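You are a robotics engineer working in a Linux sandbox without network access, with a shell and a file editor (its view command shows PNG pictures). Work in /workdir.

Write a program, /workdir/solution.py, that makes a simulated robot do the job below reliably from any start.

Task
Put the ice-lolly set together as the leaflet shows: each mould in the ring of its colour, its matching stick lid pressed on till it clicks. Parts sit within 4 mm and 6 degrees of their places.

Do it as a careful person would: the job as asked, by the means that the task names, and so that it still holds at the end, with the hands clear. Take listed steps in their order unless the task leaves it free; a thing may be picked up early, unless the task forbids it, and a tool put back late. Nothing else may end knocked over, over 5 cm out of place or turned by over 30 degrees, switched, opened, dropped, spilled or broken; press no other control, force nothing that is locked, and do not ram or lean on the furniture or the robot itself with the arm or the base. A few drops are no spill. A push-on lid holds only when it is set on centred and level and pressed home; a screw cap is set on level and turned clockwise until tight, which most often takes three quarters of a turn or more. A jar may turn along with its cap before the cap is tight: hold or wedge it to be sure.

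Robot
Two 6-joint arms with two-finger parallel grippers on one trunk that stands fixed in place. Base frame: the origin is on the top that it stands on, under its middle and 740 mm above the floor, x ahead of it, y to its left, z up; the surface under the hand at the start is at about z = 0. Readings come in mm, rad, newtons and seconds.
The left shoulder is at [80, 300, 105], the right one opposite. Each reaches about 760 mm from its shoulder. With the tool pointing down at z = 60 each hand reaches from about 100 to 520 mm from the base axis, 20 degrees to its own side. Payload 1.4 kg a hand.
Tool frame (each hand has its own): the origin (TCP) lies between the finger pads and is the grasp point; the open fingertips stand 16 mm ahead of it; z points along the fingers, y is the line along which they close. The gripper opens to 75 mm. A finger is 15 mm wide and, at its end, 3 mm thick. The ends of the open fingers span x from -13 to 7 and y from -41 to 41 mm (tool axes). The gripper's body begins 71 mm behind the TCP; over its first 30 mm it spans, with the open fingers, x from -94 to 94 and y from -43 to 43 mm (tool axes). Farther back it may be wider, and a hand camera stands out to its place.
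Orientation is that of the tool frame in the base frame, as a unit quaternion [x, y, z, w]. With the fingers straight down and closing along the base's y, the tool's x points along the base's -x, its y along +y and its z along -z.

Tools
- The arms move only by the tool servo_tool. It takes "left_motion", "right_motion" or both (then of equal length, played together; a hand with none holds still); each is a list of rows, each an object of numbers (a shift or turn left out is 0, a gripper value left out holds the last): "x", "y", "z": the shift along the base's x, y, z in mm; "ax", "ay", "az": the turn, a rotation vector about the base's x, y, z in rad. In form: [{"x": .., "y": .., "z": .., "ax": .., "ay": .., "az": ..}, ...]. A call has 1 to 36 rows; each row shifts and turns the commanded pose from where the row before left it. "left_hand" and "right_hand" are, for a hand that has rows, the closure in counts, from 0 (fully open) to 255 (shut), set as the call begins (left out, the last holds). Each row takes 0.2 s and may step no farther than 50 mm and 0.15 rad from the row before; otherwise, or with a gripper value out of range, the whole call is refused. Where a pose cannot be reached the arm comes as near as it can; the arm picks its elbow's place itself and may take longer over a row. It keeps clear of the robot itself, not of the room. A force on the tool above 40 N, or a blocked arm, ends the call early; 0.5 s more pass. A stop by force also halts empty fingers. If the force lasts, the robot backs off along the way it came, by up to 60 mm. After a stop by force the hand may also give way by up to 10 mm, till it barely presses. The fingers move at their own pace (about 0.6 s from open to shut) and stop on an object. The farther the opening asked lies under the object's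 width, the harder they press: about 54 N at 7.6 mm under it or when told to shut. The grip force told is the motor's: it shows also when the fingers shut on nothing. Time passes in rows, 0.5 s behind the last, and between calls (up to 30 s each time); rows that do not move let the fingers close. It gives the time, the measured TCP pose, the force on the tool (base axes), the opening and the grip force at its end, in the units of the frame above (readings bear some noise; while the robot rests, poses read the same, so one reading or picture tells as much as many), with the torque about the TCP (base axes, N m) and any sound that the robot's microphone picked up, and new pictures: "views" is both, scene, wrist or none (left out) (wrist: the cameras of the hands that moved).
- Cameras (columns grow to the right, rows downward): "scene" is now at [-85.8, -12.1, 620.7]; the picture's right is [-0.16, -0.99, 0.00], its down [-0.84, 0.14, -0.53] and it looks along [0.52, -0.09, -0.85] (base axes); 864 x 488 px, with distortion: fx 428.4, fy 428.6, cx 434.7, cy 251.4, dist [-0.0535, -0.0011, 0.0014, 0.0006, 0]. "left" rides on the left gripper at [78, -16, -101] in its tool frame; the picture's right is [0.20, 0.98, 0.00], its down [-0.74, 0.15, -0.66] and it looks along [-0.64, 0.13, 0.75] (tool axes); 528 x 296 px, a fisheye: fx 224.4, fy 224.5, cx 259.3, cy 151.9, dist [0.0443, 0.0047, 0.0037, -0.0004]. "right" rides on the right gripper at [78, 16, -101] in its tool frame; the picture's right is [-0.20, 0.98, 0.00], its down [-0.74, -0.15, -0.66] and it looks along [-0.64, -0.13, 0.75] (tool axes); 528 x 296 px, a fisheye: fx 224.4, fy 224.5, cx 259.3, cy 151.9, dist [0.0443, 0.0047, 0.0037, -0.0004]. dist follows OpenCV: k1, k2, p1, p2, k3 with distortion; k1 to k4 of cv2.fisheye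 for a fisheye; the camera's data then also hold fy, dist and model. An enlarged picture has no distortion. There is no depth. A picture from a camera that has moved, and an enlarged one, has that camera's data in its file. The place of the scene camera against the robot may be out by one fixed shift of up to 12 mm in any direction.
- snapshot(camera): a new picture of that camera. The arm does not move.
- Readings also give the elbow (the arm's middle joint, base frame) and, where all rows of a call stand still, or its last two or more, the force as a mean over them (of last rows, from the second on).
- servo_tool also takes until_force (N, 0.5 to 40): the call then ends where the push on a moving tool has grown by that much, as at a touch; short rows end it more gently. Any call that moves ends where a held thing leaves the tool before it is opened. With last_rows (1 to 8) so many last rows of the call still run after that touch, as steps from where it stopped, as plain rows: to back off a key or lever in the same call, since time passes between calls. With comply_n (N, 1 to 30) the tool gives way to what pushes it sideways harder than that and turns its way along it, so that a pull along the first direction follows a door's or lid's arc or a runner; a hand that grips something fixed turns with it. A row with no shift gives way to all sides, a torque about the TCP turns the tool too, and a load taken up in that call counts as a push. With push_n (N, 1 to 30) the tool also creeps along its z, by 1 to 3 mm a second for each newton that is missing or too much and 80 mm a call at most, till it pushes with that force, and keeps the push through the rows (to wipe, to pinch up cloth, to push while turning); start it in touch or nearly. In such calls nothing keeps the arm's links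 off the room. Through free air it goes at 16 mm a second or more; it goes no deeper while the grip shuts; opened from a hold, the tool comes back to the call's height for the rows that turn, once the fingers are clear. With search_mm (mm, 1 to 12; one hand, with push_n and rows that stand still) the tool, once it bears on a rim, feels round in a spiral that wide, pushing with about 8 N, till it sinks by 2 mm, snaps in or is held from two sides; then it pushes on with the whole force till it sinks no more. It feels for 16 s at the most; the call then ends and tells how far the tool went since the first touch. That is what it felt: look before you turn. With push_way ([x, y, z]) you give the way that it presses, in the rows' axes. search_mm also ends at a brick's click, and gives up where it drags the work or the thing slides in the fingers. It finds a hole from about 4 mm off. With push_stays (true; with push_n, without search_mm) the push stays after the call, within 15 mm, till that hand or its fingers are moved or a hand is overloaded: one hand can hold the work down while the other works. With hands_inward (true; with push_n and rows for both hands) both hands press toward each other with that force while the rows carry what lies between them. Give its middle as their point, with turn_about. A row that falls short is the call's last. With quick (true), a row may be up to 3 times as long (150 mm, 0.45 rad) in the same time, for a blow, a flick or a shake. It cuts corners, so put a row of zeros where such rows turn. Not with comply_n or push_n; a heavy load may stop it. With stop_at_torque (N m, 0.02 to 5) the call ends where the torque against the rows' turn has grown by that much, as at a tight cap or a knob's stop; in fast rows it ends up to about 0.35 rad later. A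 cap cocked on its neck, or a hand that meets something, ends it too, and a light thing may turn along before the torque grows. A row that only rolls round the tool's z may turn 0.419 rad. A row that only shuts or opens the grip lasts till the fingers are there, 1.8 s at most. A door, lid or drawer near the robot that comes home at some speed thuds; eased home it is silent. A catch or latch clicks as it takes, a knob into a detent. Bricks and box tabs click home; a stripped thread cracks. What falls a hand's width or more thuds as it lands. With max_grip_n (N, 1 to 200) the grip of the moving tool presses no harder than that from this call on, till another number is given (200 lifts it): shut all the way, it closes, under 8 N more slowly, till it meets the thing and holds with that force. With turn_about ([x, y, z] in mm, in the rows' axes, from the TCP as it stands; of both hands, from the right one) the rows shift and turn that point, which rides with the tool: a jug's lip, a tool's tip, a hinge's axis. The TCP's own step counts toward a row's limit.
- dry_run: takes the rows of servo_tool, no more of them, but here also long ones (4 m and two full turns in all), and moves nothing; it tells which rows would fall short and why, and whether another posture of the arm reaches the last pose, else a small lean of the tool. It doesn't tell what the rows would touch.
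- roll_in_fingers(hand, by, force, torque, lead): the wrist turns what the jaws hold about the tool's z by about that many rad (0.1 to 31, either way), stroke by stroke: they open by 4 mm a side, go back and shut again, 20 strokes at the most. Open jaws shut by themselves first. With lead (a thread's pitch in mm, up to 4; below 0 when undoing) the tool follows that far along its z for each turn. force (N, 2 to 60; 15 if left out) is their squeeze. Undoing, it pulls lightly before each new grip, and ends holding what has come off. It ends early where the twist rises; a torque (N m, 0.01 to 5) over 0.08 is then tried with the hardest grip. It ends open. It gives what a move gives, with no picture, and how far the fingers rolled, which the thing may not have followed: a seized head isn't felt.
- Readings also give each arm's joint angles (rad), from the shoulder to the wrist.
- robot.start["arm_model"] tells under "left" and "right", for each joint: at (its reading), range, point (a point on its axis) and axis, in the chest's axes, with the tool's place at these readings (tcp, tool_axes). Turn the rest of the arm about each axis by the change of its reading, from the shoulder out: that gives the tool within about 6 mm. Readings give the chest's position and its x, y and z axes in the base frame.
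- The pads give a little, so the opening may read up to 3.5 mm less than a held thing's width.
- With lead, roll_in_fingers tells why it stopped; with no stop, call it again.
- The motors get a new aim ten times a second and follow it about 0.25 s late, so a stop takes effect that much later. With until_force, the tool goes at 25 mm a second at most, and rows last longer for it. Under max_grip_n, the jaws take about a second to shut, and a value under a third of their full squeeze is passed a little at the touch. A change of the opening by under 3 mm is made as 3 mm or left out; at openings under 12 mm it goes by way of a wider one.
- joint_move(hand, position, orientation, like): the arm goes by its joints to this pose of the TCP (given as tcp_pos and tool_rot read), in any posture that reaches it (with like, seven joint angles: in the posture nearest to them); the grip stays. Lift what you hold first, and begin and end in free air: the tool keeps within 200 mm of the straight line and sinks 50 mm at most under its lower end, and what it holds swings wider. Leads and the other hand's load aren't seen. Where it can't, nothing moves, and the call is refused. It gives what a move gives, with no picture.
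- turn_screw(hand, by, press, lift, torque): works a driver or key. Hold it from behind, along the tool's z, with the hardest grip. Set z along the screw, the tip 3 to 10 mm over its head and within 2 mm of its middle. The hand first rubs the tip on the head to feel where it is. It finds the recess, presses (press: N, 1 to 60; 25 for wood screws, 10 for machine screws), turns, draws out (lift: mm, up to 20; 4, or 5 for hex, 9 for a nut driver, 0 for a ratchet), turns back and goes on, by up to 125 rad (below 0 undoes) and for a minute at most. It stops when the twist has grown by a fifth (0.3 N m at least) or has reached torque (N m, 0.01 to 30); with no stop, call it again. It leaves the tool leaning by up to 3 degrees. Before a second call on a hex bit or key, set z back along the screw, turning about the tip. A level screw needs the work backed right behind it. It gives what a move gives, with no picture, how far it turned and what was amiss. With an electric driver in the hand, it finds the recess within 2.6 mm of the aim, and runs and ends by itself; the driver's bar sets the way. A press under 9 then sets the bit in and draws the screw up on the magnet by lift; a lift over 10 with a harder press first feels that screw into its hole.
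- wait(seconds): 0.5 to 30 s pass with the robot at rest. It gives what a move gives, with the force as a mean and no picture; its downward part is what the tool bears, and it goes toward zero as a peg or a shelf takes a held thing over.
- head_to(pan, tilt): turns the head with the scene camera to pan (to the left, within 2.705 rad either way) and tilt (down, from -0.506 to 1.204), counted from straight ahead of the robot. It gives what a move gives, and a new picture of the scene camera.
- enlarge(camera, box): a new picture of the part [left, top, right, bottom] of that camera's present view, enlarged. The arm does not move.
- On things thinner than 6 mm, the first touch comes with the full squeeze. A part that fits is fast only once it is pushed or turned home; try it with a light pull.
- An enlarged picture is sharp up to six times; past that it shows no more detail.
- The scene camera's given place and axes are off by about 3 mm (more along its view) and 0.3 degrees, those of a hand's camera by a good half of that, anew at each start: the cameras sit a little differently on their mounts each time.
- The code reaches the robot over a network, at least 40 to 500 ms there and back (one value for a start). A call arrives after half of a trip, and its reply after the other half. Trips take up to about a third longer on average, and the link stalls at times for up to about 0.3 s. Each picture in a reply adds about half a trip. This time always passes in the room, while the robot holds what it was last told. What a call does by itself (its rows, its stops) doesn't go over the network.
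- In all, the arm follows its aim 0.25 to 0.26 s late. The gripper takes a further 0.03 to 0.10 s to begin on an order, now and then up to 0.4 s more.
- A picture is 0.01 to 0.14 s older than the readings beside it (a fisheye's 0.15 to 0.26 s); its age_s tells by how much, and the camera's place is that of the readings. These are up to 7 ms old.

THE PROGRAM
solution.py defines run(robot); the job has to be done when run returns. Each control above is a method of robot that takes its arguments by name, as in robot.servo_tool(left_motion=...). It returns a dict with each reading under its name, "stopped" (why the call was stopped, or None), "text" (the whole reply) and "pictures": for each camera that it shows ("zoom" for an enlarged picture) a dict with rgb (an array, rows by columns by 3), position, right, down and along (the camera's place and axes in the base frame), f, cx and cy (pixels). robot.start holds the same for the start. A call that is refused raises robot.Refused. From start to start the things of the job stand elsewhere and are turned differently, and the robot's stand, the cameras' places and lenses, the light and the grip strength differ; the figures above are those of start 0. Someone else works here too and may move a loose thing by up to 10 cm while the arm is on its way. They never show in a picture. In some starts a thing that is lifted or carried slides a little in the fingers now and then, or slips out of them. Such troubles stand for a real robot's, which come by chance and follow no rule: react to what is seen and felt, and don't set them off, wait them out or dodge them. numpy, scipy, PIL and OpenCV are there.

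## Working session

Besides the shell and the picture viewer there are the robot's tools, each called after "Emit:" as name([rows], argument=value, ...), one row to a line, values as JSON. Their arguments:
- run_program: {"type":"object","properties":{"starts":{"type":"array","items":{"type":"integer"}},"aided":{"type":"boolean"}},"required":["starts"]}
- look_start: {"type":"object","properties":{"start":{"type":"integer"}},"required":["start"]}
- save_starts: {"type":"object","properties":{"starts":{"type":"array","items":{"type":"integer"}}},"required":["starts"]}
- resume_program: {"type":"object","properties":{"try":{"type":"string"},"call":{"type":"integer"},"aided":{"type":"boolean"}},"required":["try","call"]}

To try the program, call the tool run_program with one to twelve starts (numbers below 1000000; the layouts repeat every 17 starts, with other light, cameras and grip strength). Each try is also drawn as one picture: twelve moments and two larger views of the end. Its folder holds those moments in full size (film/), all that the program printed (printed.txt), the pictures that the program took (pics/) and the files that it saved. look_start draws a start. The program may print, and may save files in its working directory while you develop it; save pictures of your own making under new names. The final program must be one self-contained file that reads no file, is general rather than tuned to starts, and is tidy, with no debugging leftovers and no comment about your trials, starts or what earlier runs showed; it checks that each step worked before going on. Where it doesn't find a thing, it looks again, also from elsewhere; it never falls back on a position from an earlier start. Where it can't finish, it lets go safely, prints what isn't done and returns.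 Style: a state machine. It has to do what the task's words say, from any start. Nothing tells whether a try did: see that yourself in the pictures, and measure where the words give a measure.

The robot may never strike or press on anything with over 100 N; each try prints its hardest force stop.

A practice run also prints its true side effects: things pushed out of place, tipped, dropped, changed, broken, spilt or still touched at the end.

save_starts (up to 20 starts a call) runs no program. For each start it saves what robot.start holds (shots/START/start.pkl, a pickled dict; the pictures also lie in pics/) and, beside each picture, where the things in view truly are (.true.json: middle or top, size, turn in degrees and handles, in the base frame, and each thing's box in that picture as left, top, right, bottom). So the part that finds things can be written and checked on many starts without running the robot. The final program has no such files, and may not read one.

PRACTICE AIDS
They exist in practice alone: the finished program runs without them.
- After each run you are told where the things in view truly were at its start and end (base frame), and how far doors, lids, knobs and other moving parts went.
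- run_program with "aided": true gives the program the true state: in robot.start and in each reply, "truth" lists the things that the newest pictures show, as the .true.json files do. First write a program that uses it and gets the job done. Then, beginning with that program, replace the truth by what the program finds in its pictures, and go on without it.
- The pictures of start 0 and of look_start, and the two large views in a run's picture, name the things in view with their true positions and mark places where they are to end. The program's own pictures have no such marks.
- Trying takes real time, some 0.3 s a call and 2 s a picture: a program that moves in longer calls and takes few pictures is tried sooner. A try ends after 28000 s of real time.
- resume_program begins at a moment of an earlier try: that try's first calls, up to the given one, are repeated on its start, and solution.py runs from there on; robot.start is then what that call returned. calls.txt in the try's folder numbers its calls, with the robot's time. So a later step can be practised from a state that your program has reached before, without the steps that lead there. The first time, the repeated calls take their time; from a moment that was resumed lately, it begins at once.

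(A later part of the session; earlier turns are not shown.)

```bash
cd /workdir && cat src/p4_finding.py
```

```text
# ---------------------------------------------------------------------------
# Finding the furniture, the stand and the plate in a picture of the whole table
# ---------------------------------------------------------------------------

ON_TABLE = (8, 8, 0.01, 1e-5, 1e-5, 0.1)


def dots(start, end, spacing=12.0):
    return np.linspace(start, end, 2 + int(norm(np.subtract(end, start)) / spacing))


def border(box, grow, spacing=20.0):
    """Points round the upper face of a box, that far outside its edge."""
    (a, b, _), (c, d, z) = box.low - grow, box.high + (grow, grow, 0)
    corners = [(a, b, z), (c, b, z), (c, d, z), (a, d, z)]
    return np.vstack([dots(corners[k - 1], corners[k], spacing) for k in range(4)])


def search_level(view, feature, wanted, unwanted, centre, spans, steps):
    """The level pose at which a feature image is highest on some points and lowest on others."""
    probes = np.vstack([wanted, unwanted])
    weights = np.r_[np.full(len(wanted), 1 / len(wanted)), np.full(len(unwanted), -1 / len(unwanted))]
    feature = cv2.GaussianBlur(feature.astype(np.float32), (0, 0), 1.5)
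    steps = np.array(steps, float)
    for _ in range(4):
        xs, ys, yaws = (c + np.arange(-s, s + 1e-6, d) for c, s, d in zip(centre, spans, steps))
        grid = np.array(list(product(xs, ys, [0.0])))
        scores = np.array([view.sample(feature, view.project(grid[:, None] + apply(spin(2, yaw), probes))) @ weights
                           for yaw in yaws])
        k, n = np.unravel_index(scores.argmax(), scores.shape)
        centre, spans, steps = (grid[n, 0], grid[n, 1], yaws[k]), 1.5 * steps * (np.array(spans) > 0), steps / 2
    return flat_pose(centre[0], centre[1], 0, centre[2]), float(scores.max())


def find_table(view):
    """The table's corner between the two walls."""
    bare = (view.hsv[..., 1] < 0.08) & (view.hsv[..., 2] > 0.3)
    inside, outside = ([*dots((-g, g, 0), (-g, 1100, 0), 40), *dots((-g, g, 0), (-500, g, 0), 25)] for g in (9, -9))
    return Thing("table", search_level(view, bare, inside, outside, (780, -700, 0), (160, 260, 0), (10, 10, 1))[0])


def find_leaflet(view):
    """The leaflet, by the lines between its panels."""
    grey = view.image.mean(-1)
    lines = cv2.morphologyEx(cv2.GaussianBlur(grey, (0, 0), 1), cv2.MORPH_BLACKHAT, np.ones((9, 9)))
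    lines = cv2.dilate(np.clip(lines / (grey + 0.1), 0, 0.1) * 10, np.ones((3, 3)))
    tilt = MODELS["leaflet"][0][2]

    def grid(shift):
        upright = [dots((0, y + shift, 10), (0, y + shift, 200), 24) for y in np.linspace(-203, 203, 5)]
        level = [dots((0, -200, z + shift), (0, 200, z + shift), 24) for z in (8, 136)]
        return apply(tilt, np.vstack(upright + level))

    T, score = search_level(view, lines, grid(0), grid(9), (590, -30, 0), (110, 260, rad(12)), (5, 5, rad(2)))
    return Thing("leaflet", T) if score > 0.15 else None


def find_basket(view):
    """The washing basket, by the cloth that shows over its near wall."""
    count, labels, stats, _ = cv2.connectedComponentsWithStats(view.mask("teal") * (view.hsv[..., 1] > 0.5))
    cloth = 1 + np.argmax(stats[1:, cv2.CC_STAT_AREA]) if count > 1 else 0
    if not cloth or stats[cloth, cv2.CC_STAT_AREA] < (view.focal[0] / 20) ** 2:
        return None
    points = view.on_level(np.argwhere(labels == cloth)[::20, ::-1], 90)
    return Thing("basket", flat_pose(np.median(points[:, 0]) + 25, np.percentile(points[:, 1], 1) + 70, 0, 0))


def find_rack(view, kind, side):
    thing = Thing(kind, HERE)
    board, roof = thing.members[0][1], thing.members[1][1]
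    centre = (360, side * 290, 0)
    eye = view.T[:3, 3] - centre
    inside = np.vstack([border(board, -8), border(roof, -8)])
    outside = np.vstack([border(board, 14) - (0, 0, 8), border(roof, 14)])
    beside = np.all([np.isinf(box.ray_hit(HERE, eye, unit(outside - eye))) for _, box, _ in thing.members], 0)
    thing.T, score = search_level(view, view.mask("teal") * (view.hsv[..., 1] < 0.5), inside, outside[beside],
                                  centre, (140, 260, rad(36)), (14, 14, rad(6)))
    thing.T = fit_thing(thing, view, ON_TABLE, 10).T
    return thing if score > 0.3 else None


def levelling(view, racks):
    """The small move of the camera that puts the racks on the table top; rounded edges make them look 1 mm lower."""
    if not racks:
        return HERE
    feet = np.array([fit_thing(rack, view, (10, 10, 15, 0.003, 0.003, 0.05), 10).T[:3, 3] for rack in racks])
    middle = feet.mean(0)
    across = feet[:, 1] - middle[1]
    slope = across @ feet[:, 2] / (across @ across + 200.0 ** 2)
    return shifted(turned(HERE, -slope * EX, middle), -(middle[2] + 1) * EZ)


def centring(view):
    """The small move of the camera that puts the arms' dark foot plates where they stand."""
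    def rim(grow):
        points = np.vstack([apply(T, border(foot, grow, 8.0)) for _, foot, T in MODELS["robot"][1:]])
        return points[np.abs(points[:, 1]) < 255]

    dark = np.clip(0.8 - view.hsv[..., 2], 0, 0.4)
    return inv(search_level(view, dark, rim(-1.5), rim(1.5), (0, 0, 0), (22, 22, rad(0.8)), (2, 2, rad(0.4)))[0])


def steel_outline(view, T):
    """The stand's edge against the table, looked for near where the pose puts it."""
    hull = cv2.convexHull(np.float32(view.project(MODELS["stand"][0][1].corners(T)[0])))[:, 0].astype(float)
    sides = [(dots(a, b, 6)[2:-2], unit(b - a)) for a, b in zip(hull, np.roll(hull, -1, 0))]
    points = np.vstack([p for p, _ in sides])
    normals = np.vstack([np.tile((d[1], -d[0]), (len(p), 1)) for p, d in sides])
    steps = np.arange(-12, 16, 0.5)
    pixels = points[:, None] + steps[:, None] * normals[:, None]
    grey, saturation = view.sample(view.image, pixels).mean(-1), view.sample(view.hsv, pixels)[..., 1]
    beyond = np.min([np.roll(grey, -k, 1) for k in range(3, 13)], 0)
    rise = (beyond - np.roll(grey, 3, 1))[:, 3:-13]
    rows, at = np.arange(len(points)), rise.argmax(1) + 3
    window = at[:, None] + np.arange(-3, 6)
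    near = grey[rows[:, None], window]
    share = np.clip((near - near[:, :1]) / (near[:, -1:] - near[:, :1] + 1e-6), 0, 1)
    points = points + (steps[window[:, -1]] - 0.5 * (share.sum(1) - 0.5))[:, None] * normals
    good = (rise.max(1) > 0.1) & (saturation[rows, at + 8] < 0.1) & (saturation[rows, at - 3] < 0.3) & view.shows(points)
    return view.grazing(points[good], normals[good])


def pin_contrast(view, T, x, radius):
    """How sharply the sides and the top of a pin of that radius show at that end of the stand."""
    top = apply(T, (x, 0, PIN_TOP))
    toward = unit((top - view.T[:3, 3]) * (1, 1, 0))
    turns = np.r_[np.full(6, -np.pi / 2), np.linspace(-1.2, 1.2, 6), np.full(6, np.pi / 2)]
    outward = np.cos(turns)[:, None] * toward + np.sin(turns)[:, None] * np.cross(EZ, toward)
    drop = np.r_[np.linspace(13, 3, 6), np.full(6, 2.0), np.linspace(3, 13, 6)]
    best = 0.0
    for shift in product(np.arange(-1.5, 1.6, 0.5), repeat=2):
        rims = top + (*shift, 0) - drop[:, None] * EZ + np.multiply.outer((radius - 0.8, radius + 0.8), outward)
        inner, outer = view.sample(view.image, view.project(rims)).mean(-1)
        best = max(best, float(np.mean(np.sqrt(np.abs(np.log((inner + 0.02) / (outer + 0.02)))))))
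    return best


def fit_stand(view, T):
    for scales in ((6, 4, 2, 1), (1, 0.7, 0.5)):
        fit = fit_body(MODELS["stand"][:1], T, {"steel": steel_outline(view, T)}, ON_TABLE, scales)
        T = fit.T
    return fit


def thick_pin_lead(view, T):
    """Positive if the thick pin is at the +x end of the pose."""
    return sum(np.sign(x) * (pin_contrast(view, T, x, PIN_RADII[1]) - pin_contrast(view, T, x, PIN_RADII[0]))
               for x in (-PIN_X, PIN_X))


def find_stand(view):
    _, saturation, value = np.moveaxis(view.hsv, -1, 0)
    dark = np.clip(0.95 - value, 0, 0.45) * (saturation < 0.25) * (1 - view.mask("teal")) * (value > 0.15)
    base = MODELS["stand"][0][1]
    T, _ = search_level(view, dark, np.vstack([border(base, -9), border(base, -40)]), border(base, 12),
                        (330, -50, 0), (150, 280, rad(90)), (14, 14, rad(7.5)))
    fit = fit_stand(view, T)
    if fit.count < 50:
        return None
    return Thing("stand", fit.T if thick_pin_lead(view, fit.T) > 0 else fit.T @ spin(2, np.pi))


def blobs(mask, least):
    """The pixels (column, row) of each connected patch of a mask, the largest first."""
    _, labels, stats, _ = cv2.connectedComponentsWithStats(mask)
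    return [np.argwhere(labels[top:top + height, left:left + width] == k)[:, ::-1] + (left, top)
            for k, (left, top, width, height, area) in sorted(enumerate(stats), key=lambda item: -item[1][4])
            if k and area >= least]


def find_plate(view):
    """The plate, by the pair of coloured patches that best explains its other rings."""
    turns = np.linspace(0, 2 * np.pi, 12, endpoint=False)
    band = 23 * np.c_[np.cos(turns), np.sin(turns), 0 * turns]
    middles = {colour: [(p.min(0) + p.max(0)) / 2 for p in blobs(view.mask(colour), (view.focal[0] / 70) ** 2)[:4]]
               for colour in COLOURS}
    best, most = None, 0.0
    for (first, second), z in product(combinations(COLOURS, 2), (12, PLATE_TOP)):
        step = np.subtract(RINGS[second], RINGS[first])
        for pixels in product(middles[first], middles[second]):
            a, b = view.on_level(pixels, z)
            if abs(norm(b - a) / norm(step) - 1) < 0.12:
                T = pose((a + b) / 2, EZ * (np.arctan2(*(b - a)[1::-1]) - np.arctan2(*step[::-1])))
                T = T @ pose((*-np.add(RINGS[first], RINGS[second]) / 2, 0))
                seen = sum(view.sample(view.mask(colour), view.project(apply(T, band + (*xy, 0)))[None]).mean()
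                           for colour, xy in RINGS.items())
                if seen > most:
                    best, most = T, seen
    if most < 2.0:
        return None
    plate = Thing("plate", best)
    plate.T = fit_thing(plate, view, (15, 15, 25, 0.15, 0.15, 0.15)).T
    return plate


# ---------------------------------------------------------------------------
# Finding moulds and lids
# ---------------------------------------------------------------------------

AT_REST = (12, 12, 0.7, 0.012, 0.012, 0.3)
LEANING = (8, 8, 3, 0.25, 0.25, 0.25)
NEARBY = (4, 4, 3, 0.04, 0.04, 0.12)


def surfaces(things):
    """The level faces that something can lie on."""
    return [(shape, T) for thing in things if thing.kind in ("table", "mould rack", "lid rack", "stand", "plate")
            for _, shape, T in thing.placed() if isinstance(shape, Box) and min(shape.half[:2]) > 50]


def resting_pose(kind, tilt, yaw):
    """A part's pose on a level face at z = 0, with its middle over the origin."""
    part = Thing(kind, spin(2, yaw) @ spin(1, rad(tilt)))
    return shifted(part.T, -np.r_[part.middle()[:2], part.shape.lowest(part.T)[2]])


RESTING = {kind: [resting_pose(kind, tilt, yaw) for tilt in tilts
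                  for yaw in (np.arange(20) * np.pi / 10 if tilt % 180 else [0.0])]
           for kind, tilts in (("mould", (0, 73, 86.3, 180)), ("lid", (71, 112.4, 127)))}
SKINS = {kind: shape.skin(4.0) for kind, shape in SHAPES.items() if kind in KINDS}


def alike(A, B, distance, angle):
    """Whether two poses of a round part are nearly the same."""
    return norm(A[:3, 3] - B[:3, 3]) < distance and angle_between(A[:3, 2], B[:3, 2]) < angle


class Sight:
    """A view with what is known to stand in it, to tell where a part should show and does not."""

    STRIDE = 4

    def __init__(self, view, things, halo=2):
        self.view, self.things = view, things
        grid = np.stack(np.meshgrid(*(np.arange(0, n, self.STRIDE) for n in view.size)), -1)
        rays = view.rays(grid)
        boxes = [(shape, T) for thing in things if thing.kind not in ("table", "robot")
                 for _, shape, T in thing.placed() if isinstance(shape, Box) and apply(T, shape.high)[2] > 20]
        depth = np.min([np.full(len(rays), 1e4)] + [box.ray_hit(T, view.T[:3, 3], rays) for box, T in boxes], 0)
        self.depth = cv2.erode(np.float32(depth.reshape(grid.shape[:2])), np.ones((2, 2)))
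        self.furniture = Obstacles([member for thing in things if not thing.shape for member in thing.placed()])
        coloured = np.any([view.mask(colour) for colour in COLOURS], 0)
        hiding = coloured | (view.hsv[..., 2] < 0.3) & (view.mask("teal") == 0)
        self.bare = 1 - cv2.dilate(hiding.astype(np.uint8), np.ones((2 * halo + 1,) * 2))

    def missing(self, points, pixels):
        """Which points ought to be in plain sight where there is only background."""
        view = self.view
        free = view.sample(self.depth, pixels / self.STRIDE) + 3 > norm(points - view.T[:3, 3])
        return free & view.shows(pixels) & (view.sample(self.bare, pixels) > 0)

    def unexplained(self, colour, slack=3.0):
        """The pixels of a colour that lie farther than slack (mm) from all known things."""
        view = self.view
        known = [member for thing in self.things for member in thing.placed() if member[0] == colour]
        mask = view.mask(colour) * (1 - view.covered(known, 1 + int(slack * view.focal[0] / view.T[2, 3] / 1.4)))
        paper = view.covered([member for thing in self.things if thing.kind == "leaflet" for member in thing.placed()])
        _, labels = cv2.connectedComponents(mask)
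        off_paper = np.bincount(labels[(mask > 0) & (paper == 0)], minlength=labels.max() + 1) > 0
        return cv2.morphologyEx(off_paper[labels].astype(np.uint8), cv2.MORPH_OPEN, np.ones((2, 2)))

    def agreement(self, part, mask):
        """How many pixels of the part show in the mask, and how many should but do not."""
        view = self.view
        patch, low = view.silhouette(part.placed())
        pixels = np.argwhere(patch)[::3, ::-1] + low
        if len(pixels) == 0:
            return 0.0, 0.0
        points = view.T[:3, 3] + (norm(part.middle() - view.T[:3, 3]) + 5) * view.rays(pixels)
        return 3.0 * mask[pixels[:, 1], pixels[:, 0]].sum(), 3.0 * self.missing(points[None], pixels[None]).sum()

    def confirms(self, thing):
        """Whether nothing in the view speaks against a thing being where it is believed to be."""
        if thing.shape:
            shown, missing = self.agreement(thing, self.view.mask(thing.colour))
            return missing <= 0.2 * shown + 0.1 * self.view.silhouette(thing.placed())[0].sum()
        if thing.kind == "plate":
            fit = fit_thing(thing, self.view, NEARBY, 8, self.things)
        elif thing.kind == "stand" and not any(other.seated for other in self.things):
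            fit = fit_stand(self.view, thing.T)
        else:
            return True
        distance, angle = apart(fit.T, thing.T)
        return fit.count > 20 and fit.share > 0.35 and distance < 4 and angle < 0.04

    def unrest(self, part):
        """How far a part is sunk into the furniture or, if it lies on its side, how far its rim floats."""
        skin = SKINS[part.kind]
        gaps = self.furniture.clearance(apply(part.T, skin)[:, None], 0.0, 10.0)
        floating = gaps[np.hypot(skin[:, 0], skin[:, 1]) > 20].min() if abs(part.T[2, 2]) < 0.9 else 0.0
        return max(-gaps.min(), 0.6 * floating)

    def guesses(self, kind, patch, mask, count):
        """Distinct resting poses that put the most of a part on a patch and the least on background."""
        view, shape = self.view, SHAPES[kind]
        eye, ray = view.T[:3, 3], view.rays(patch.mean(0))[0]
        across = axial_pose(eye, ray)[:3, :2]
        cells = np.stack(np.meshgrid(*[np.arange(-52, 53) * 2.0] * 2), -1) @ across.T
        ranked = []
        for face, T in surfaces(self.things):
            level = apply(T, face.high * EZ)[2] + 22
            centre = view.on_level(patch.mean(0), level)[0]
            if level > eye[2] - 20 or face.distance(apply(inv(T), centre - 22 * EZ)) > 50:
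                continue
            pixels = view.project(centre + cells)
            feature = np.float32(view.sample(mask, pixels) - 0.8 * self.missing(centre + cells, pixels))
            for rest in RESTING[kind]:
                rest = shifted(rest, centre - 22 * EZ)
                stamp = np.zeros((61, 61), np.float32)
                for corners in shape.corners(rest, 12):
                    flat = (corners - eye) @ across / ((corners - eye) @ ray)[:, None] * norm(centre - eye)
                    cv2.fillConvexPoly(stamp, cv2.convexHull(np.int32(flat * 4 + 240)), 1.0, shift=3)
                _, score, _, (column, row) = cv2.minMaxLoc(cv2.matchTemplate(feature, stamp, cv2.TM_CCORR))
                place = view.on_level(pixels[row + 30, column + 30], level)[0]
                if np.all(np.abs(apply(inv(T), place) - face.middle)[:2] < face.half[:2] + 10):
                    ranked.append((score / norm(centre - eye) ** 2 * (1 if rest[2, 2] < 0.99 else 1.1), shifted(rest, place - centre)))
        chosen = []
        for _, T in sorted(ranked, key=lambda item: -item[0]):
            if len(chosen) < count and not any(alike(T, C, 9, 0.6) for C in chosen) and self.unrest(Thing(kind, T)) < 3.2:
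                chosen.append(T)
        if kind == "lid":
            seats = [t.T @ pose((x, y, LID_RACK_TOP)) for t in self.things if t.kind == "lid rack" for x, y, _ in LID_HOLES]
            seats += [t.T for t in self.things if t.kind == "mould"]
            chosen += [T for T in seats if norm(np.cross(T[:3, 3] - eye, ray)) < 30]
        return chosen

    def locate(self, kind, colour, mask):
        """The best explanation of some of the mask by a part, at rest or leaning on something, and its merit (mm2)."""
        results = [(0.0, None, 0.0)]
        for patch in blobs(mask, 30)[:3]:
            for T in self.guesses(kind, patch, mask, 6):
                for slack, weight in ((AT_REST, 1.0), (LEANING, 0.85)):
                    part = Thing(kind, T, colour)
                    fit = fit_thing(part, self.view, slack, 12, self.things)
                    T = part.T = fit.T
                    shown, missing = self.agreement(part, mask)
                    merit = weight * (shown - 2 * missing) * (0.3 + 0.7 * fit.share) / max(1, self.unrest(part) - 1.5)
                    results.append((merit, part, shown))
                    if fit.share > 0.85 or merit < 0.2 * max(result[0] for result in results):
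                        break
        merit, part, shown = max(results, key=lambda result: result[0])
        if part:
            rival = max(m for m, other, _ in results if other is None or not alike(other.T, part.T, 14, 0.35))
            pixel = (norm(part.middle() - self.view.T[:3, 3]) / self.view.focal[0]) ** 2
            part.sure = shown * pixel > 700 and merit > max(1.1 * rival, 0.55 * shown)
            merit *= pixel
        return part, merit

    def find_parts(self, colour, kinds):
        """Those of a colour's missing parts that the view shows."""
        mask, found, kinds = self.unexplained(colour), [], list(kinds)
        while kinds:
            part, merit = max((self.locate(kind, colour, mask) for kind in kinds), key=lambda result: result[1])
            if merit < 25:
                break
            found.append(part)
            kinds.remove(part.kind)
            mask = mask * (1 - self.view.covered(part.placed(), 3))
        return found
```

```bash
cd /workdir && cat src/p5_arm.py
```

```text
# ---------------------------------------------------------------------------
# An arm. Its joint readings are off by some degrees, so it is calibrated from
# its own camera's pictures. Joint vectors are readings; poses are true ones.
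# ---------------------------------------------------------------------------

class Trouble(Exception):
    """A step did not go as planned."""


OPEN = 75.0

# Slices of a finger: place along the tool's z, reach along its -x, thickness.
FINGER = ((14.5, 9, 3), (7, 13, 4.4), (0, 17, 5.5), (-10, 25, 8), (-20, 33, 11), (-31, 43, 16), (-45, 58, 23),
          (-64, 94, 29))

# Spheres round the links: frame, centre, radius.
LINKS = ([(1, (0, 0, z), 52) for z in (140, 200, 264)] + [(2, (-60, 0, z), 50) for z in (60, 125, 190, 245)]
         + [(3, (0, 0, 60), 45)])
UPPER_LINK = Box((-31, -40, -31), (31, 40, UPPER_ARM))
PEDESTAL = Round([(80, 38), (0, 38)])

# How stiffly the motors hold the joints (N mm a rad).
STIFFNESS = np.array([300.0, 300.0, 300.0, 15.0, 15.0, 15.0]) * 1000
JOINT_AXES = (2, 1, 1, 1, 0, 2)

# How far friction makes each joint trail its command, and the tool (shift, turn).
FRICTION = np.array([2.0, 5.0, 3.0, 10.0, 10.0, 8.0]) / 1000
TRAIL = np.repeat([2.0, 0.008], 3)

# Expected errors of the six joints, of the base (shift, turn) and of the camera's mount (shift, turn).
ERROR_SPREAD = np.r_[np.repeat([0.015, 0.045], 3), 9.0, 9.0, 4.0, np.repeat([0.003, 1.0, 0.003], 3)]


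def gripper_spheres(hand):
    """Spheres round the shut gripper: x, y, z, radius and the side to which each moves as it opens."""
    y = 18 if hand == "right" else -18
    return np.array([(x, side * thick / 2, z, thick / 2, side) for z, back, thick in FINGER
                     for x in np.linspace(thick / 2 - back, 7 - thick / 2, 4) for side in (-1, 1)]
                    + [(x, y, -89, 17, 0) for x in (-80, -55, -30, -5) for y in (-33, 0, 33)]
                    + [(-44, 0, z, 36, 0) for z in (-115, -145, -175)]
                    + [(x, y * x / 86, -122, 15, 0) for x in (5, 30, 55)] + [(86, y, -113, 24, 0)])


class Arm:
    def __init__(self, robot, hand):
        self.robot, self.hand = robot, hand
        self.read(robot.start)
        self.target, self.lead, self.aim = self.q, np.zeros(6), forward(hand, self.q)
        self.lens = robot.start["pictures"][hand]
        self.white = white_of(self.lens["rgb"])
        self.mount = inv(self.aim) @ camera_pose(self.lens)
        self.gripper = gripper_spheres(hand)
        self.opening, self.clicks = OPEN, 0
        self.error, self.marks = np.zeros(18), []

    def read(self, reply):
        self.q = joints_from_reading(self.hand, reply[f"{self.hand}_joint angles"])
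        self.gap = reply[f"{self.hand}_finger_gap"]
        self.force = np.array(reply[f"{self.hand}_ft_force"])

    def base(self):
        return shifted(turned(HERE, self.error[9:12], ARM_BASE[self.hand]), self.error[6:9])

    def tool(self, q=None):
        return self.base() @ forward(self.hand, (self.q if q is None else q) + self.error[:6])

    def mount_fix(self):
        return shifted(turned(HERE, self.error[15:], self.mount[:3, 3]), self.error[12:15])

    def camera(self, q=None):
        return self.tool(q) @ self.mount_fix() @ self.mount

    def solve(self, T):
        """Joint readings for tool poses, and how far (rad) they stay inside their ranges."""
        q, room = inverse(self.hand, inv(self.base()) @ T)
        q = q - self.error[:6]
        return q, np.minimum(room, np.minimum(q - JOINT_LOW, JOINT_HIGH - q).min(-1))

    def gripper_points(self, opening):
        return self.gripper[:, :3] + np.multiply.outer(opening, self.gripper[:, 4] / 2)[..., None] * EY

    def frames(self, q):
        """The frames of the links. The error of the base belongs to the hand's readings, not to the shoulder."""
        frames = link_frames(self.hand, q + self.error[:6])
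        return frames[:2] + [self.base() @ frame for frame in frames[2:]]

    def spheres(self, q, opening):
        """Centres and radii of the spheres round the links and the gripper, and the frames of the links."""
        frames = self.frames(q)
        links = np.stack([frames[k][..., :3, :] @ (*centre, 1) for k, centre, _ in LINKS], -2)
        centres = np.concatenate([links, apply(frames[-1], self.gripper_points(opening))], -2)
        return centres, np.r_[[radius for _, _, radius in LINKS], self.gripper[:, 3]], frames

    def members(self):
        """The arm as an obstacle to the other one."""
        centres, radii, _ = self.spheres(self.q, OPEN)
        blocks = [*zip(centres[:len(LINKS)], radii), *((apply(self.tool(), (0, 0, z)), 100) for z in (-130, -60))]
        blocks.append((ARM_BASE[self.hand] + 70 * EZ, 70))
        return [(None, Round([(r, r), (-r, r)]), pose(centre)) for centre, r in blocks]

    # Moving

    def run(self, path, **options):
        """Plays a list of joint vectors, one a row, and tells why it stopped early, if it did."""
        for first in range(0, len(path), 36):
            rows = []
            for T in forward(self.hand, np.array(path[first:first + 36])):
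                aim = stepped(T, self.lead)
                rows.append(dict(zip(("x", "y", "z", "ax", "ay", "az"), step_between(self.aim, aim).tolist())))
                self.aim = aim
            reply = self.robot.servo_tool(**{f"{self.hand}_motion": rows}, **options)
            self.read(reply)
            self.clicks += any(line.startswith("heard") and ("snap" in line or "click" in line)
                               for line in reply["text"].splitlines())
            stop = reply["stopped"] or "out of reach" in reply["text"] and "out of reach"
            if stop:
                self.target, self.lead, self.aim = self.q, np.zeros(6), forward(self.hand, self.q)
                return stop
        self.target = path[-1]
        return None

    def move(self, path, **options):
        stop = self.run(path, **options)
        if stop:
            raise Trouble(f"the {self.hand} arm was stopped: {stop}")

    def sweep(self, corners):
        """Moves along straight lines between joint vectors, slowing down at each."""
        path, start, self.lead = [], self.target, self.lead - np.clip(self.lead, -TRAIL, TRAIL)
        for end in corners:
            fine = forward(self.hand, np.linspace(start, end, 31))
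            effort = np.maximum(norm(np.diff(fine[:, :3, 3], axis=0)) / 44, norm(rotvec(fine[1:] @ inv(fine[:-1]))) / 0.135)
            effort = np.r_[0, np.cumsum(np.maximum(effort, np.abs(end - start).max() / 30 / 0.15) + 1e-9)]
            t = np.linspace(0, 1, 2 + int(1.55 * effort[-1]))[1:]
            shares = np.interp(t - np.sin(2 * np.pi * t) / (4 * np.pi), effort / effort[-1], np.linspace(0, 1, 31))
            path += list(start + shares[:, None] * (end - start))
            start = end
        self.move(path + [path[-1]] * 2)

    def glide(self, *poses, step=5.0, **options):
        """Moves slowly along straight lines through tool poses, since the soft wrist strays from them at speed."""
        path = [self.target]
        for end in poses:
            start = self.tool(path[-1])
            distance, angle = apart(start, end)
            count = 1 + int(max(distance, 100 * angle) / step)
            q, room = self.solve(blend(start, end, np.arange(1, count + 1) / count))
            if room.min() < -0.01:
                raise Trouble(f"the {self.hand} arm cannot reach that far")
            path += list(q)
        rows = list(path[1:] + FRICTION * np.tanh(np.diff(path, axis=0) / 0.002))
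        self.move(rows + [rows[-1], path[-1]], **options)

    def miss(self):
        """The shift and turn that are missing to the target."""
        return step_between(forward(self.hand, self.q), forward(self.hand, self.target))

    def settle(self, tolerance=1.3):
        """Leads the command past the target until the soft joints have arrived."""
        for _ in range(3):
            distance, angle = norm(self.miss().reshape(2, 3))
            if max(distance, 110 * angle) < tolerance:
                break
            if distance > 14:
                raise Trouble(f"the {self.hand} hand is caught on something")
            self.lead = self.lead + 0.8 * self.miss()
            self.move([self.target] * 2)

    def strain(self, q, point, force):
        """How far the joints' commands must lie beyond the joints for the tool to push with that force."""
        torques = [np.sum(np.cross(point - frame[..., :3, 3], force) * frame[..., :3, axis], -1)
                   for frame, axis in zip(self.frames(q), JOINT_AXES)]
        return np.stack(torques, -1) / STIFFNESS

    def push(self, point, before, after):
        """Changes evenly the force with which the tool pushes down at a point."""
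        rest = self.target
        start, end = (rest + self.strain(rest, point, -force * EZ) for force in (before, after))
        self.move(list(np.linspace(start, end, 2 + int(np.abs(end - start).sum() / 0.06))[1:]) + [end] * 2)
        self.target = rest

    def set_fingers(self, opening, force=200):
        self.opening = min(opening, OPEN)
        counts = int(round(255 * (1 - self.opening / OPEN)))
        self.move([self.target] * (7 if force < 200 else 4), max_grip_n=force, **{f"{self.hand}_hand": counts})

    # Looking

    def view_of(self, picture):
        return View(picture, self.white, self.tool() @ self.mount_fix() @ inv(forward(self.hand, self.q)) @ camera_pose(picture))

    def look(self):
        return self.view_of(self.robot.snapshot(camera=self.hand)["pictures"][self.hand])

    def look_closely(self, points):
        """An enlarged view of the part of the picture that holds the points."""
        lens = View(self.lens, self.white, self.camera())
        pixels = lens.project(points)
        half = np.clip(np.ptp(pixels, axis=0).max() / 2 + 8, 44, 130)
        middle = np.clip((pixels.min(0) + pixels.max(0)) / 2, half, lens.size - half)
        box = [int(n) for n in np.r_[middle - half, middle + half]]
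        return self.view_of(self.robot.enlarge(camera=self.hand, box=box)["pictures"]["zoom"])

    def learn(self, view, things, doubt):
        """Calibrates on the coloured things in a view, and tells how far (mm) they were from where expected."""
        members = [member for thing in things if thing.sure for member in thing.placed() if member[0] in COLOURS]
        eye, expected = pose(view.T[:3, 3]), view.T
        scales = [scale for scale in (45, 35, 25, 18, 12, 8, 5, 3, 2, 1.5, 1, 1) if scale < 1.2 * doubt]
        fit = fit_body([(colour, shape, inv(eye) @ T) for colour, shape, T in members], eye,
                       outlines_near(members, view, 1.5 * doubt), doubt * np.repeat([0.4, 0.002], 3), scales)
        view.T = eye @ inv(fit.T) @ expected
        to_tool, misses = inv(self.tool() @ self.mount_fix()) @ expected @ inv(view.T), []
        for colour, shape, T in members:
            outlines = outlines_near([(colour, shape, T)], view, 5, [m for m in members if m[2] is not T])
            fit = fit_body([(colour, shape, HERE)], T, outlines, (4, 4, 4, 1e-3, 1e-3, 1e-3), (3, 2, 1, 0.7, 0.5))
            if fit.count >= 20 and fit.share > 0.5 and norm(fit.doubt()[:3]) < 3:
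                middle = shape.height.mean() * EZ
                self.marks.append((self.q, apply(to_tool @ fit.T, middle), apply(T, middle)))
                ray = unit(apply(expected @ inv(view.T) @ fit.T, middle) - expected[:3, 3])
                misses.append(norm(np.cross(ray, apply(T, middle) - expected[:3, 3])))
        if misses:
            self.calibrate()
        view.T = self.camera()
        return float(np.median(misses)) if len(misses) >= 3 else np.inf

    def calibrate(self):
        q, seen, known = (np.array(column) for column in zip(*self.marks))
        sight = seen - self.mount[:3, 3]
        ray, depth_noise = unit(sight), 1.0 + 0.025 * norm(sight)

        def misfit(error):
            self.error = error
            miss = apply(inv(self.tool(q) @ self.mount_fix()), known[:, None])[:, 0] - seen
            along = np.sum(miss * ray, 1)
            miss = np.c_[(miss - along[:, None] * ray) / 1.5, along / depth_noise]
            return np.r_[(miss / (1 + norm(miss)[:, None] ** 2 / 2) ** 0.25).ravel(), error / ERROR_SPREAD]

        self.error = least_squares(misfit, self.error, x_scale=ERROR_SPREAD, max_nfev=25).x
```

```bash
cd /workdir && cat src/p6_planning.py
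```

```text
# ---------------------------------------------------------------------------
# Planning ways through free space
# ---------------------------------------------------------------------------

RANDOM = np.random.default_rng(0)
NOTHING = np.zeros((0, 3))
PARK = np.array([0.0, -0.7, 1.9, -0.6, 0.0, 0.0])


def shortest_way(nodes, free):
    """The nodes on the shortest free way from the first joint vector to the second, or None."""
    lengths = norm((nodes[:, None] - nodes) * (400, 450, 350, 220, 170, 100)) + 20
    checked = set()
    for _ in range(200):
        before = dijkstra(lengths, indices=1, return_predecessors=True)[1]
        if before[0] < 0:
            break
        way = [0]
        while way[-1] != 1:
            way.append(before[way[-1]])
        for a, b in zip(way, way[1:]):
            if (a, b) not in checked and not free(np.linspace(nodes[a], nodes[b], 3 + int(lengths[a, b] / 12))).all():
                lengths[a, b] = lengths[b, a] = 0
                break
            checked.add((a, b))
        else:
            return nodes[way[1:]]
    return None


# The robot refuses to come nearer to its own mast and links than this.
MAST_GUARD = (None, Round([(560, 64), (60, 64)]), MODELS["robot"][0][2])
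LINK_GUARD = 15.0


class Space:
    """What one arm has to keep clear of."""

    def __init__(self, arm, members):
        self.arm, self.members, self.obstacles = arm, members, Obstacles(members)

    def plus(self, members):
        return Space(self.arm, self.members + members)

    def own_gaps(self, frames, points):
        return np.minimum(UPPER_LINK.distance(apply(inv(frames[1]), points)),
                          PEDESTAL.distance(apply(inv(frames[0]), points)))

    def gaps(self, q, opening, enough):
        """The least gap round the arm at each joint vector."""
        centres, radii, frames = self.arm.spheres(q, opening)
        own = self.own_gaps(frames, centres[:, len(LINKS):]) - radii[len(LINKS):] - LINK_GUARD
        return np.minimum(self.obstacles.clearance(centres, radii, enough), own.min(-1))

    def load_gaps(self, q, load, enough):
        """The least gap round the points that the hand carries."""
        if len(load) == 0:
            return np.full(len(q), float(enough))
        frames = self.arm.frames(q)
        points = apply(frames[-1], load)
        return np.minimum(self.obstacles.clearance(points, 0.0, enough), self.own_gaps(frames, points).min(-1))

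    def travel(self, goal, load=NOTHING, margin=25.0):
        """Corners of a way to a joint vector. Near both ends it may be as tight as the ends are."""
        arm = self.arm
        ends = np.array([arm.target, goal])
        probes = np.array([(0, 0, 0), (90, 0, -110), (-90, 0, -70)])

        def gaps(q):
            return np.minimum(self.gaps(q, arm.opening, margin), self.load_gaps(q, load, margin))

        end_gaps, end_points = gaps(ends), apply(arm.tool(ends), probes)
        end_gaps, least_room = np.minimum(end_gaps, 0.8 * end_gaps), min(0.0, arm.solve(arm.tool(ends))[1].min())

        def free(q):
            tools = arm.tool(q)
            away = norm(apply(tools, probes)[:, None] - end_points).min(-1)
            needed = np.minimum(share * margin, (end_gaps + 0.15 * share ** 2 * away).min(-1)) - 0.5
            return (gaps(q) >= needed) & (arm.solve(tools)[1] > least_room - 1e-6)

        def inside(q):
            return np.clip(q, JOINT_LOW + 0.04, JOINT_HIGH - 0.04)

        lifted = [inside(arm.solve(shifted(arm.tool(ends), height * EZ))[0]) for height in (30, 65, 110, 170)]
        raised = np.vstack([ends, *lifted, *(inside(ends - (0, turn, 0, 0, 0, 0)) for turn in (0.15, 0.4))])
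        for share, spread in ((1.0, 0.0), (1.0, 0.25), (0.7, 0.12), (0.7, 0.5), (0.45, 0.12), (0.45, 0.35)):
            a, b = raised[RANDOM.integers(len(raised), size=(2, 160))]
            nodes = inside(a + RANDOM.uniform(0, 1, a.shape) ** 2 * (b - a) + RANDOM.normal(0, spread, a.shape))
            way = shortest_way(np.vstack([raised, nodes[free(nodes)][:35]]) if spread else raised, free)
            if way is not None:
                return way
        raise Trouble(f"the {arm.hand} arm finds no free way")

    def lookouts(self, points, margin):
        """Free postures, and how large (1 at 200 mm, 0 if not at all) each point shows to the hand's camera."""
        arm = self.arm
        q = RANDOM.uniform((-1.4, -0.8, 0.8, -0.3, -1.1, -1.9), (1.4, 1.2, 2.5, 1.45, 1.1, 1.9), (40000, 6))
        tools = arm.tool(q)
        keep = (tools[:, 2, 3] > 60) & (tools[:, 2, 3] < 330) & (tools[:, 2, 2] < -0.2)
        q, cameras = q[keep], arm.camera(q[keep])
        x, y, z = np.moveaxis(apply(inv(cameras), points), -1, 0)
        beside_gripper = y < -0.1 * z
        seen = (np.abs(x) < 1.2 * z) & (y > -0.68 * z) & beside_gripper & (z > 140) & (z < 400)
        size = seen * 200 / np.maximum(norm(np.stack([x, y, z], -1)), 170)
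        keep = np.argsort(-size.sum(1))[:900]
        keep = keep[(self.gaps(q[keep], OPEN, margin) >= margin) & (arm.solve(arm.tool(q[keep]))[1] > 0.05)]
        q, size, eyes = q[keep], size[keep], cameras[keep, :3, 3]
        rows, columns = np.nonzero(size)
        line = points[columns, None] + unit(eyes[rows] - points[columns])[:, None] * np.arange(10, 140, 6.0)[:, None]
        size[rows, columns] *= self.obstacles.clearance(line, 0.0, 3.0) >= 3
        return q, size


# ---------------------------------------------------------------------------
# Planning how to take a part and how to put it down
# ---------------------------------------------------------------------------

# Where a part may be held: height along its axis, width, and how much less sure that hold is.
HOLDS = {"mould": ((-7, 42, 0.0), (-36, 36, 0.3)),
         "lid": ((16, 16, 0.0), (22, 16, 0.0), (28, 16, 0.2), (0, 43, 1.5), (-28, 8, 0.5)),
         "plate": ((20, 8, 0.0), (23, 8, 0.2))}
SPARE_OPENING = 14.0
SIDES = spin(2, np.arange(24) * np.pi / 12)


class Grips:
    """Tool poses in a part's frame, with the part's width there and the risk of each."""

    def __init__(self, poses, widths, risks):
        self.poses, self.widths, self.risks = np.array(poses), np.array(widths, float), np.array(risks, float)
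        self.lean = np.arctan2(-self.poses[:, 2, 0], -self.poses[:, 2, 2])


def all_grips(arm, kind):
    """The grips at which the gripper touches the part only with its pads. A lean above 0 has the camera low."""
    part = Thing(kind, HERE)
    flips, depths = ((0.0,), (0, 5, 9)) if part.shape else ((0.0, np.pi), (0,))
    leans = rad(np.arange(-157.5, 160, 7.5 if kind != "mould" else 15) - (7.5 if kind == "mould" else 0))
    rows = [(spin(2, flip) @ pose(height * EZ) @ spin(1, np.pi - lean) @ pose(-depth * EZ), width, risk + (depth / 13) ** 2)
            for (height, width, risk), flip, depth, lean in product(HOLDS[kind], flips, depths, leans)]
    poses, widths, risks = (np.array(column) for column in zip(*rows))
    body = Obstacles(part.placed())
    gaps = [body.clearance(apply(poses, arm.gripper_points(widths + spare)), arm.gripper[:, 3], 5.0) for spare in (4, SPARE_OPENING)]
    keep = np.minimum(*gaps) > 1.6
    return Grips(poses[keep], widths[keep], risks[keep])


def seating_risks(kind, grips):
    """How much each grip adds to the risk of seating the part."""
    risks = ((grips.lean - rad(30)) / rad(55 if kind == "lid" else 80)) ** 2
    return np.where((grips.widths == 16) | (kind != "lid"), risks, np.inf)


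class Stance:
    """A tool pose on a part, with the corners of the ways out of it for the empty and the loaded hand."""

    def __init__(self, space, part_T, tool, width, empty, loaded):
        self.arm, self.part_T, self.tool, self.width = space.arm, part_T, tool, width
        self.space, self.empty, self.loaded = space, empty, loaded

    def opening(self):
        """The opening that leaves the fingers as far from other things as from the part."""
        q, _ = along(self.arm, self.tool, self.empty)
        spares = [spare for spare in (32, 26, 20) if self.space.gaps(q, self.width + spare, 15.0).min() >= spare / 2 - 4]
        return self.width + max(spares, default=SPARE_OPENING)


class Place:
    """A part at one pose, with the risk of every grip from every side for one arm."""

    def __init__(self, space, part, T, grips, wanted=True):
        self.space, self.part, self.T, self.grips, self.stances = space, part, T, grips, {}
        arm = space.arm
        self.tools = T @ (SIDES if part.shape else SIDES[:1]) @ grips.poses[:, None]
        self.risks = np.full(self.tools.shape[:2], np.inf)
        low = apply(self.tools, arm.gripper[[-1, -8, -10, -17, -19], :3])[..., 2].min(-1)
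        grip, side = np.nonzero((low > 18) & np.reshape(wanted, (-1, 1)))
        q, room = arm.solve(self.tools[grip, side])
        grip, side, q, room = (column[room > 0.03] for column in (grip, side, q, room))
        if len(q):
            gap = space.gaps(q, grips.widths[grip] + SPARE_OPENING, 15.0)
            self.risks[grip, side] = np.where(gap > 0.5, (3.5 / (gap + 1.0001)) ** 2 + (0.07 / room) ** 2, np.inf)

    def stance(self, grip):
        """The best side for a grip if it has ways out; if not, that side is struck off."""
        side = self.risks[grip].argmin()
        if (grip, side) not in self.stances:
            tool, width = self.tools[grip, side], self.grips.widths[grip]
            empty = way_out(self.space.plus(self.part.placed(self.T)), tool, width + SPARE_OPENING, NOTHING, False)
            upright = self.T[2, 2] > 0.93
            loaded = empty and way_out(self.space, tool, width, apply(inv(tool) @ self.T, self.part.skin()), upright)
            self.stances[grip, side] = loaded and Stance(self.space, self.T, tool, width, empty, loaded)
        if not self.stances[grip, side]:
            self.risks[grip, side] = np.inf
        return self.stances[grip, side]


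def along(arm, tool, way):
    """Solves the arm's joints for a tool that is shifted through the corners of a way."""
    shifts = np.vstack([dots(a, b, 7.0) for a, b in zip([0 * EZ] + way, way)])
    return arm.solve(shifted(np.tile(tool, (len(shifts), 1, 1)), shifts))


def way_out(space, tool, opening, load, upright):
    """Shifts of the tool that lead into free space and are nowhere much tighter than the start."""
    back = -tool[:3, 2]
    turns = np.arctan2(back[1], back[0]) + np.array([0, 1, -1, 2, -2, 3, -3, 4]) * np.pi / 4
    level = np.c_[np.cos(turns), np.sin(turns), 0 * turns]
    if upright:
        ways = [[height * EZ] for height in (34, 50, 66, 82, 98)]
    elif len(load):
        ways = [[30 * EZ], [8 * EZ, 8 * EZ + 40 * back], [55 * EZ], [16 * EZ]]
        ways += [[3 * EZ, 3 * EZ + d * way, 18 * EZ + d * way] for d in (25, 55, 90) for way in level]
    else:
        ways = [[d * unit(back + up * EZ)] for d in (55, 75, 40) for up in (0, 1, 100)]
        ways += [[d * back, d * back + 35 * EZ] for d in (20, 45)]
        ways += [[d * way, d * way + 25 * back] for d in (30, 60) for way in level]
    for way in ways:
        q, room = along(space.arm, tool, way)
        if room.min() > 0.02:
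            gaps = space.gaps(q, opening, 15.0)
            if gaps.min() > min(0.7 * gaps[0], 4.0) and gaps[-1] >= (8 if len(load) else 14):
                gaps = space.load_gaps(q, load, 15.0)
                may_be_in_hole = upright and way[-1][2] < 60 and np.ptp(load, axis=0).max() < 150
                if (upright or gaps.min() > min(gaps[0], 0.0) - 0.7) and gaps[-1] > (12.5 if may_be_in_hole else 6):
                    return way
    return None


class Move:
    """One carry of a part: where it is taken and where it is put."""

    def __init__(self, risk, take, put):
        self.risk, self.take, self.put = risk, take, put


def best_move(starts, ends, extra, limit):
    """The least risky carry between two places, each given for both arms."""
    for _ in range(60):
        totals = [start.risks.min(1) + end.risks.min(1) + start.grips.risks + extra(start.grips) for start, end in zip(starts, ends)]
        k = int(np.argmin([total.min() for total in totals]))
        grip = totals[k].argmin()
        if not totals[k][grip] < limit:
            break
        take = starts[k].stance(grip)
        put = take and ends[k].stance(grip)
        if put:
            return Move(totals[k][grip], take, put)
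    return None


RESTS = {"mould": [resting_pose("mould", 0, 0)] * 3 + [resting_pose("mould", 86.3, 0)], "plate": [pose(6 * EZ)],
         "lid": [resting_pose("lid", 71, 0), resting_pose("lid", 112.4, 0)]}


def free_spots(part, things, keep_off, eye):
    """Poses on the table or a board, well clear of everything and in sight of the scene camera."""
    faces = [thing.placed()[0] for thing in things if thing.kind in ("table", "mould rack", "lid rack")]
    others = Obstacles([member for member in members_of(things, part) + keep_off
                        if all(member[1] is not face for _, face, _ in faces)])
    skin, rests = part.skin(14.0), RESTS[part.kind]
    for x, y, yaw in RANDOM.uniform((130, -640, 0), (560, 520, 2 * np.pi), (6000, 3)):
        T = flat_pose(x, y, 0, yaw) @ rests[RANDOM.integers(len(rests))]
        table, *boards = [np.max(np.abs(apply(inv(F) @ T, skin) - face.middle)[:, :2] - face.half[:2], 1)
                          for _, face, F in faces]
        if table.max() < -60 and all(beyond.max() < -10 or beyond.min() > 10 for beyond in boards):
            T = shifted(T, BOARD_TOP * any(beyond.max() < 0 for beyond in boards) * EZ)
            sight_line = part.middle(T) + np.outer(np.arange(30, 200, 8.0), unit(eye - part.middle(T)))
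            if (others.clearance(apply(T, skin), 0.0, 25.0) >= (25 if part.shape else 12)
                    and others.clearance(sight_line, 0.0, 12.0) >= 12):
                yield T


GOOD_RISK, REGRIP_RISK, DEAD_END_RISK, WORST_RISK = 2.5, 1.2, 9.0, 16.0


class Planner:
    """Chooses the next carry of a part, given everything on the table."""

    def __init__(self, arms, things):
        self.arms, self.things = arms, things
        self.grips = {(arm, kind): all_grips(arm, kind) for arm in arms for kind in HOLDS}
        self.eye = None
        self.failed = []

    def space(self, arm, *without):
        other_arm = [member for other in self.arms if other is not arm for member in other.members()]
        return Space(arm, members_of(self.things, *without) + other_arm + [MAST_GUARD])

    def places(self, part, T, also=(), wanted=(True, True)):
        places = [Place(self.space(arm, part).plus(list(also)), part, T, self.grips[arm, part.kind], some)
                  for arm, some in zip(self.arms, wanted)]
        for place, tool in product(places, self.failed):
            place.risks += 2.0 * (norm(place.tools[..., :3, :] @ (0, 0, -60, 1) - apply(tool, -60 * EZ)) < 25)
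        return places

    def to_seat(self, part, seat):
        """The carry to the seat or, if that is much safer, to a spot from which the seat is easily reached."""
        starts, ends = self.places(part, part.T), self.places(part, seat)
        direct = best_move(starts, ends, lambda grips: seating_risks(part.kind, grips), WORST_RISK)
        if direct and direct.risk < GOOD_RISK:
            return direct
        return self.aside(part, seat, [], direct.risk - REGRIP_RISK if direct else WORST_RISK) or direct

    def aside(self, part, seat, keep_off, limit=WORST_RISK):
        """The carry to a free spot for which the risk of this and the following carry is least."""
        starts, ends = self.places(part, part.T), self.places(part, seat)
        if not best_move(starts, starts, lambda grips: 0.0, 2 * limit):
            return None
        wanted = [np.isfinite(np.minimum(a.risks.min(1), b.risks.min(1))) for a, b in zip(starts, ends)]
        best = None
        for count, T in enumerate(free_spots(part, self.things, keep_off, self.eye)):
            if count > (200 if limit > DEAD_END_RISK or not best else 70 if limit > GOOD_RISK else 0):
                break
            spots = self.places(part, T, keep_off, wanted)
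            second = best_move(spots, ends, lambda grips: seating_risks(part.kind, grips), min(limit, DEAD_END_RISK))
            onward = second.risk if second else DEAD_END_RISK
            first = onward < limit and best_move(starts, spots, lambda grips: 0.0, limit - onward)
            if first:
                best, limit = first, first.risk + onward
        return best

    def pick_risk(self, part, also=()):
        places = self.places(part, part.T, also)
        move = best_move(places, places, lambda grips: 0.0, WORST_RISK)
        return move.risk if move else np.inf

    def stance_for(self, arm, part, hold, width, T, limit):
        """How the arm can put down at a pose a part that it holds in that way."""
        places = [Place(self.space(arm, part), part, T, Grips([inv(hold)], [width], [0.0]))]
        move = best_move(places, places, lambda grips: 0.0, 2 * limit)
        return move and move.put
```

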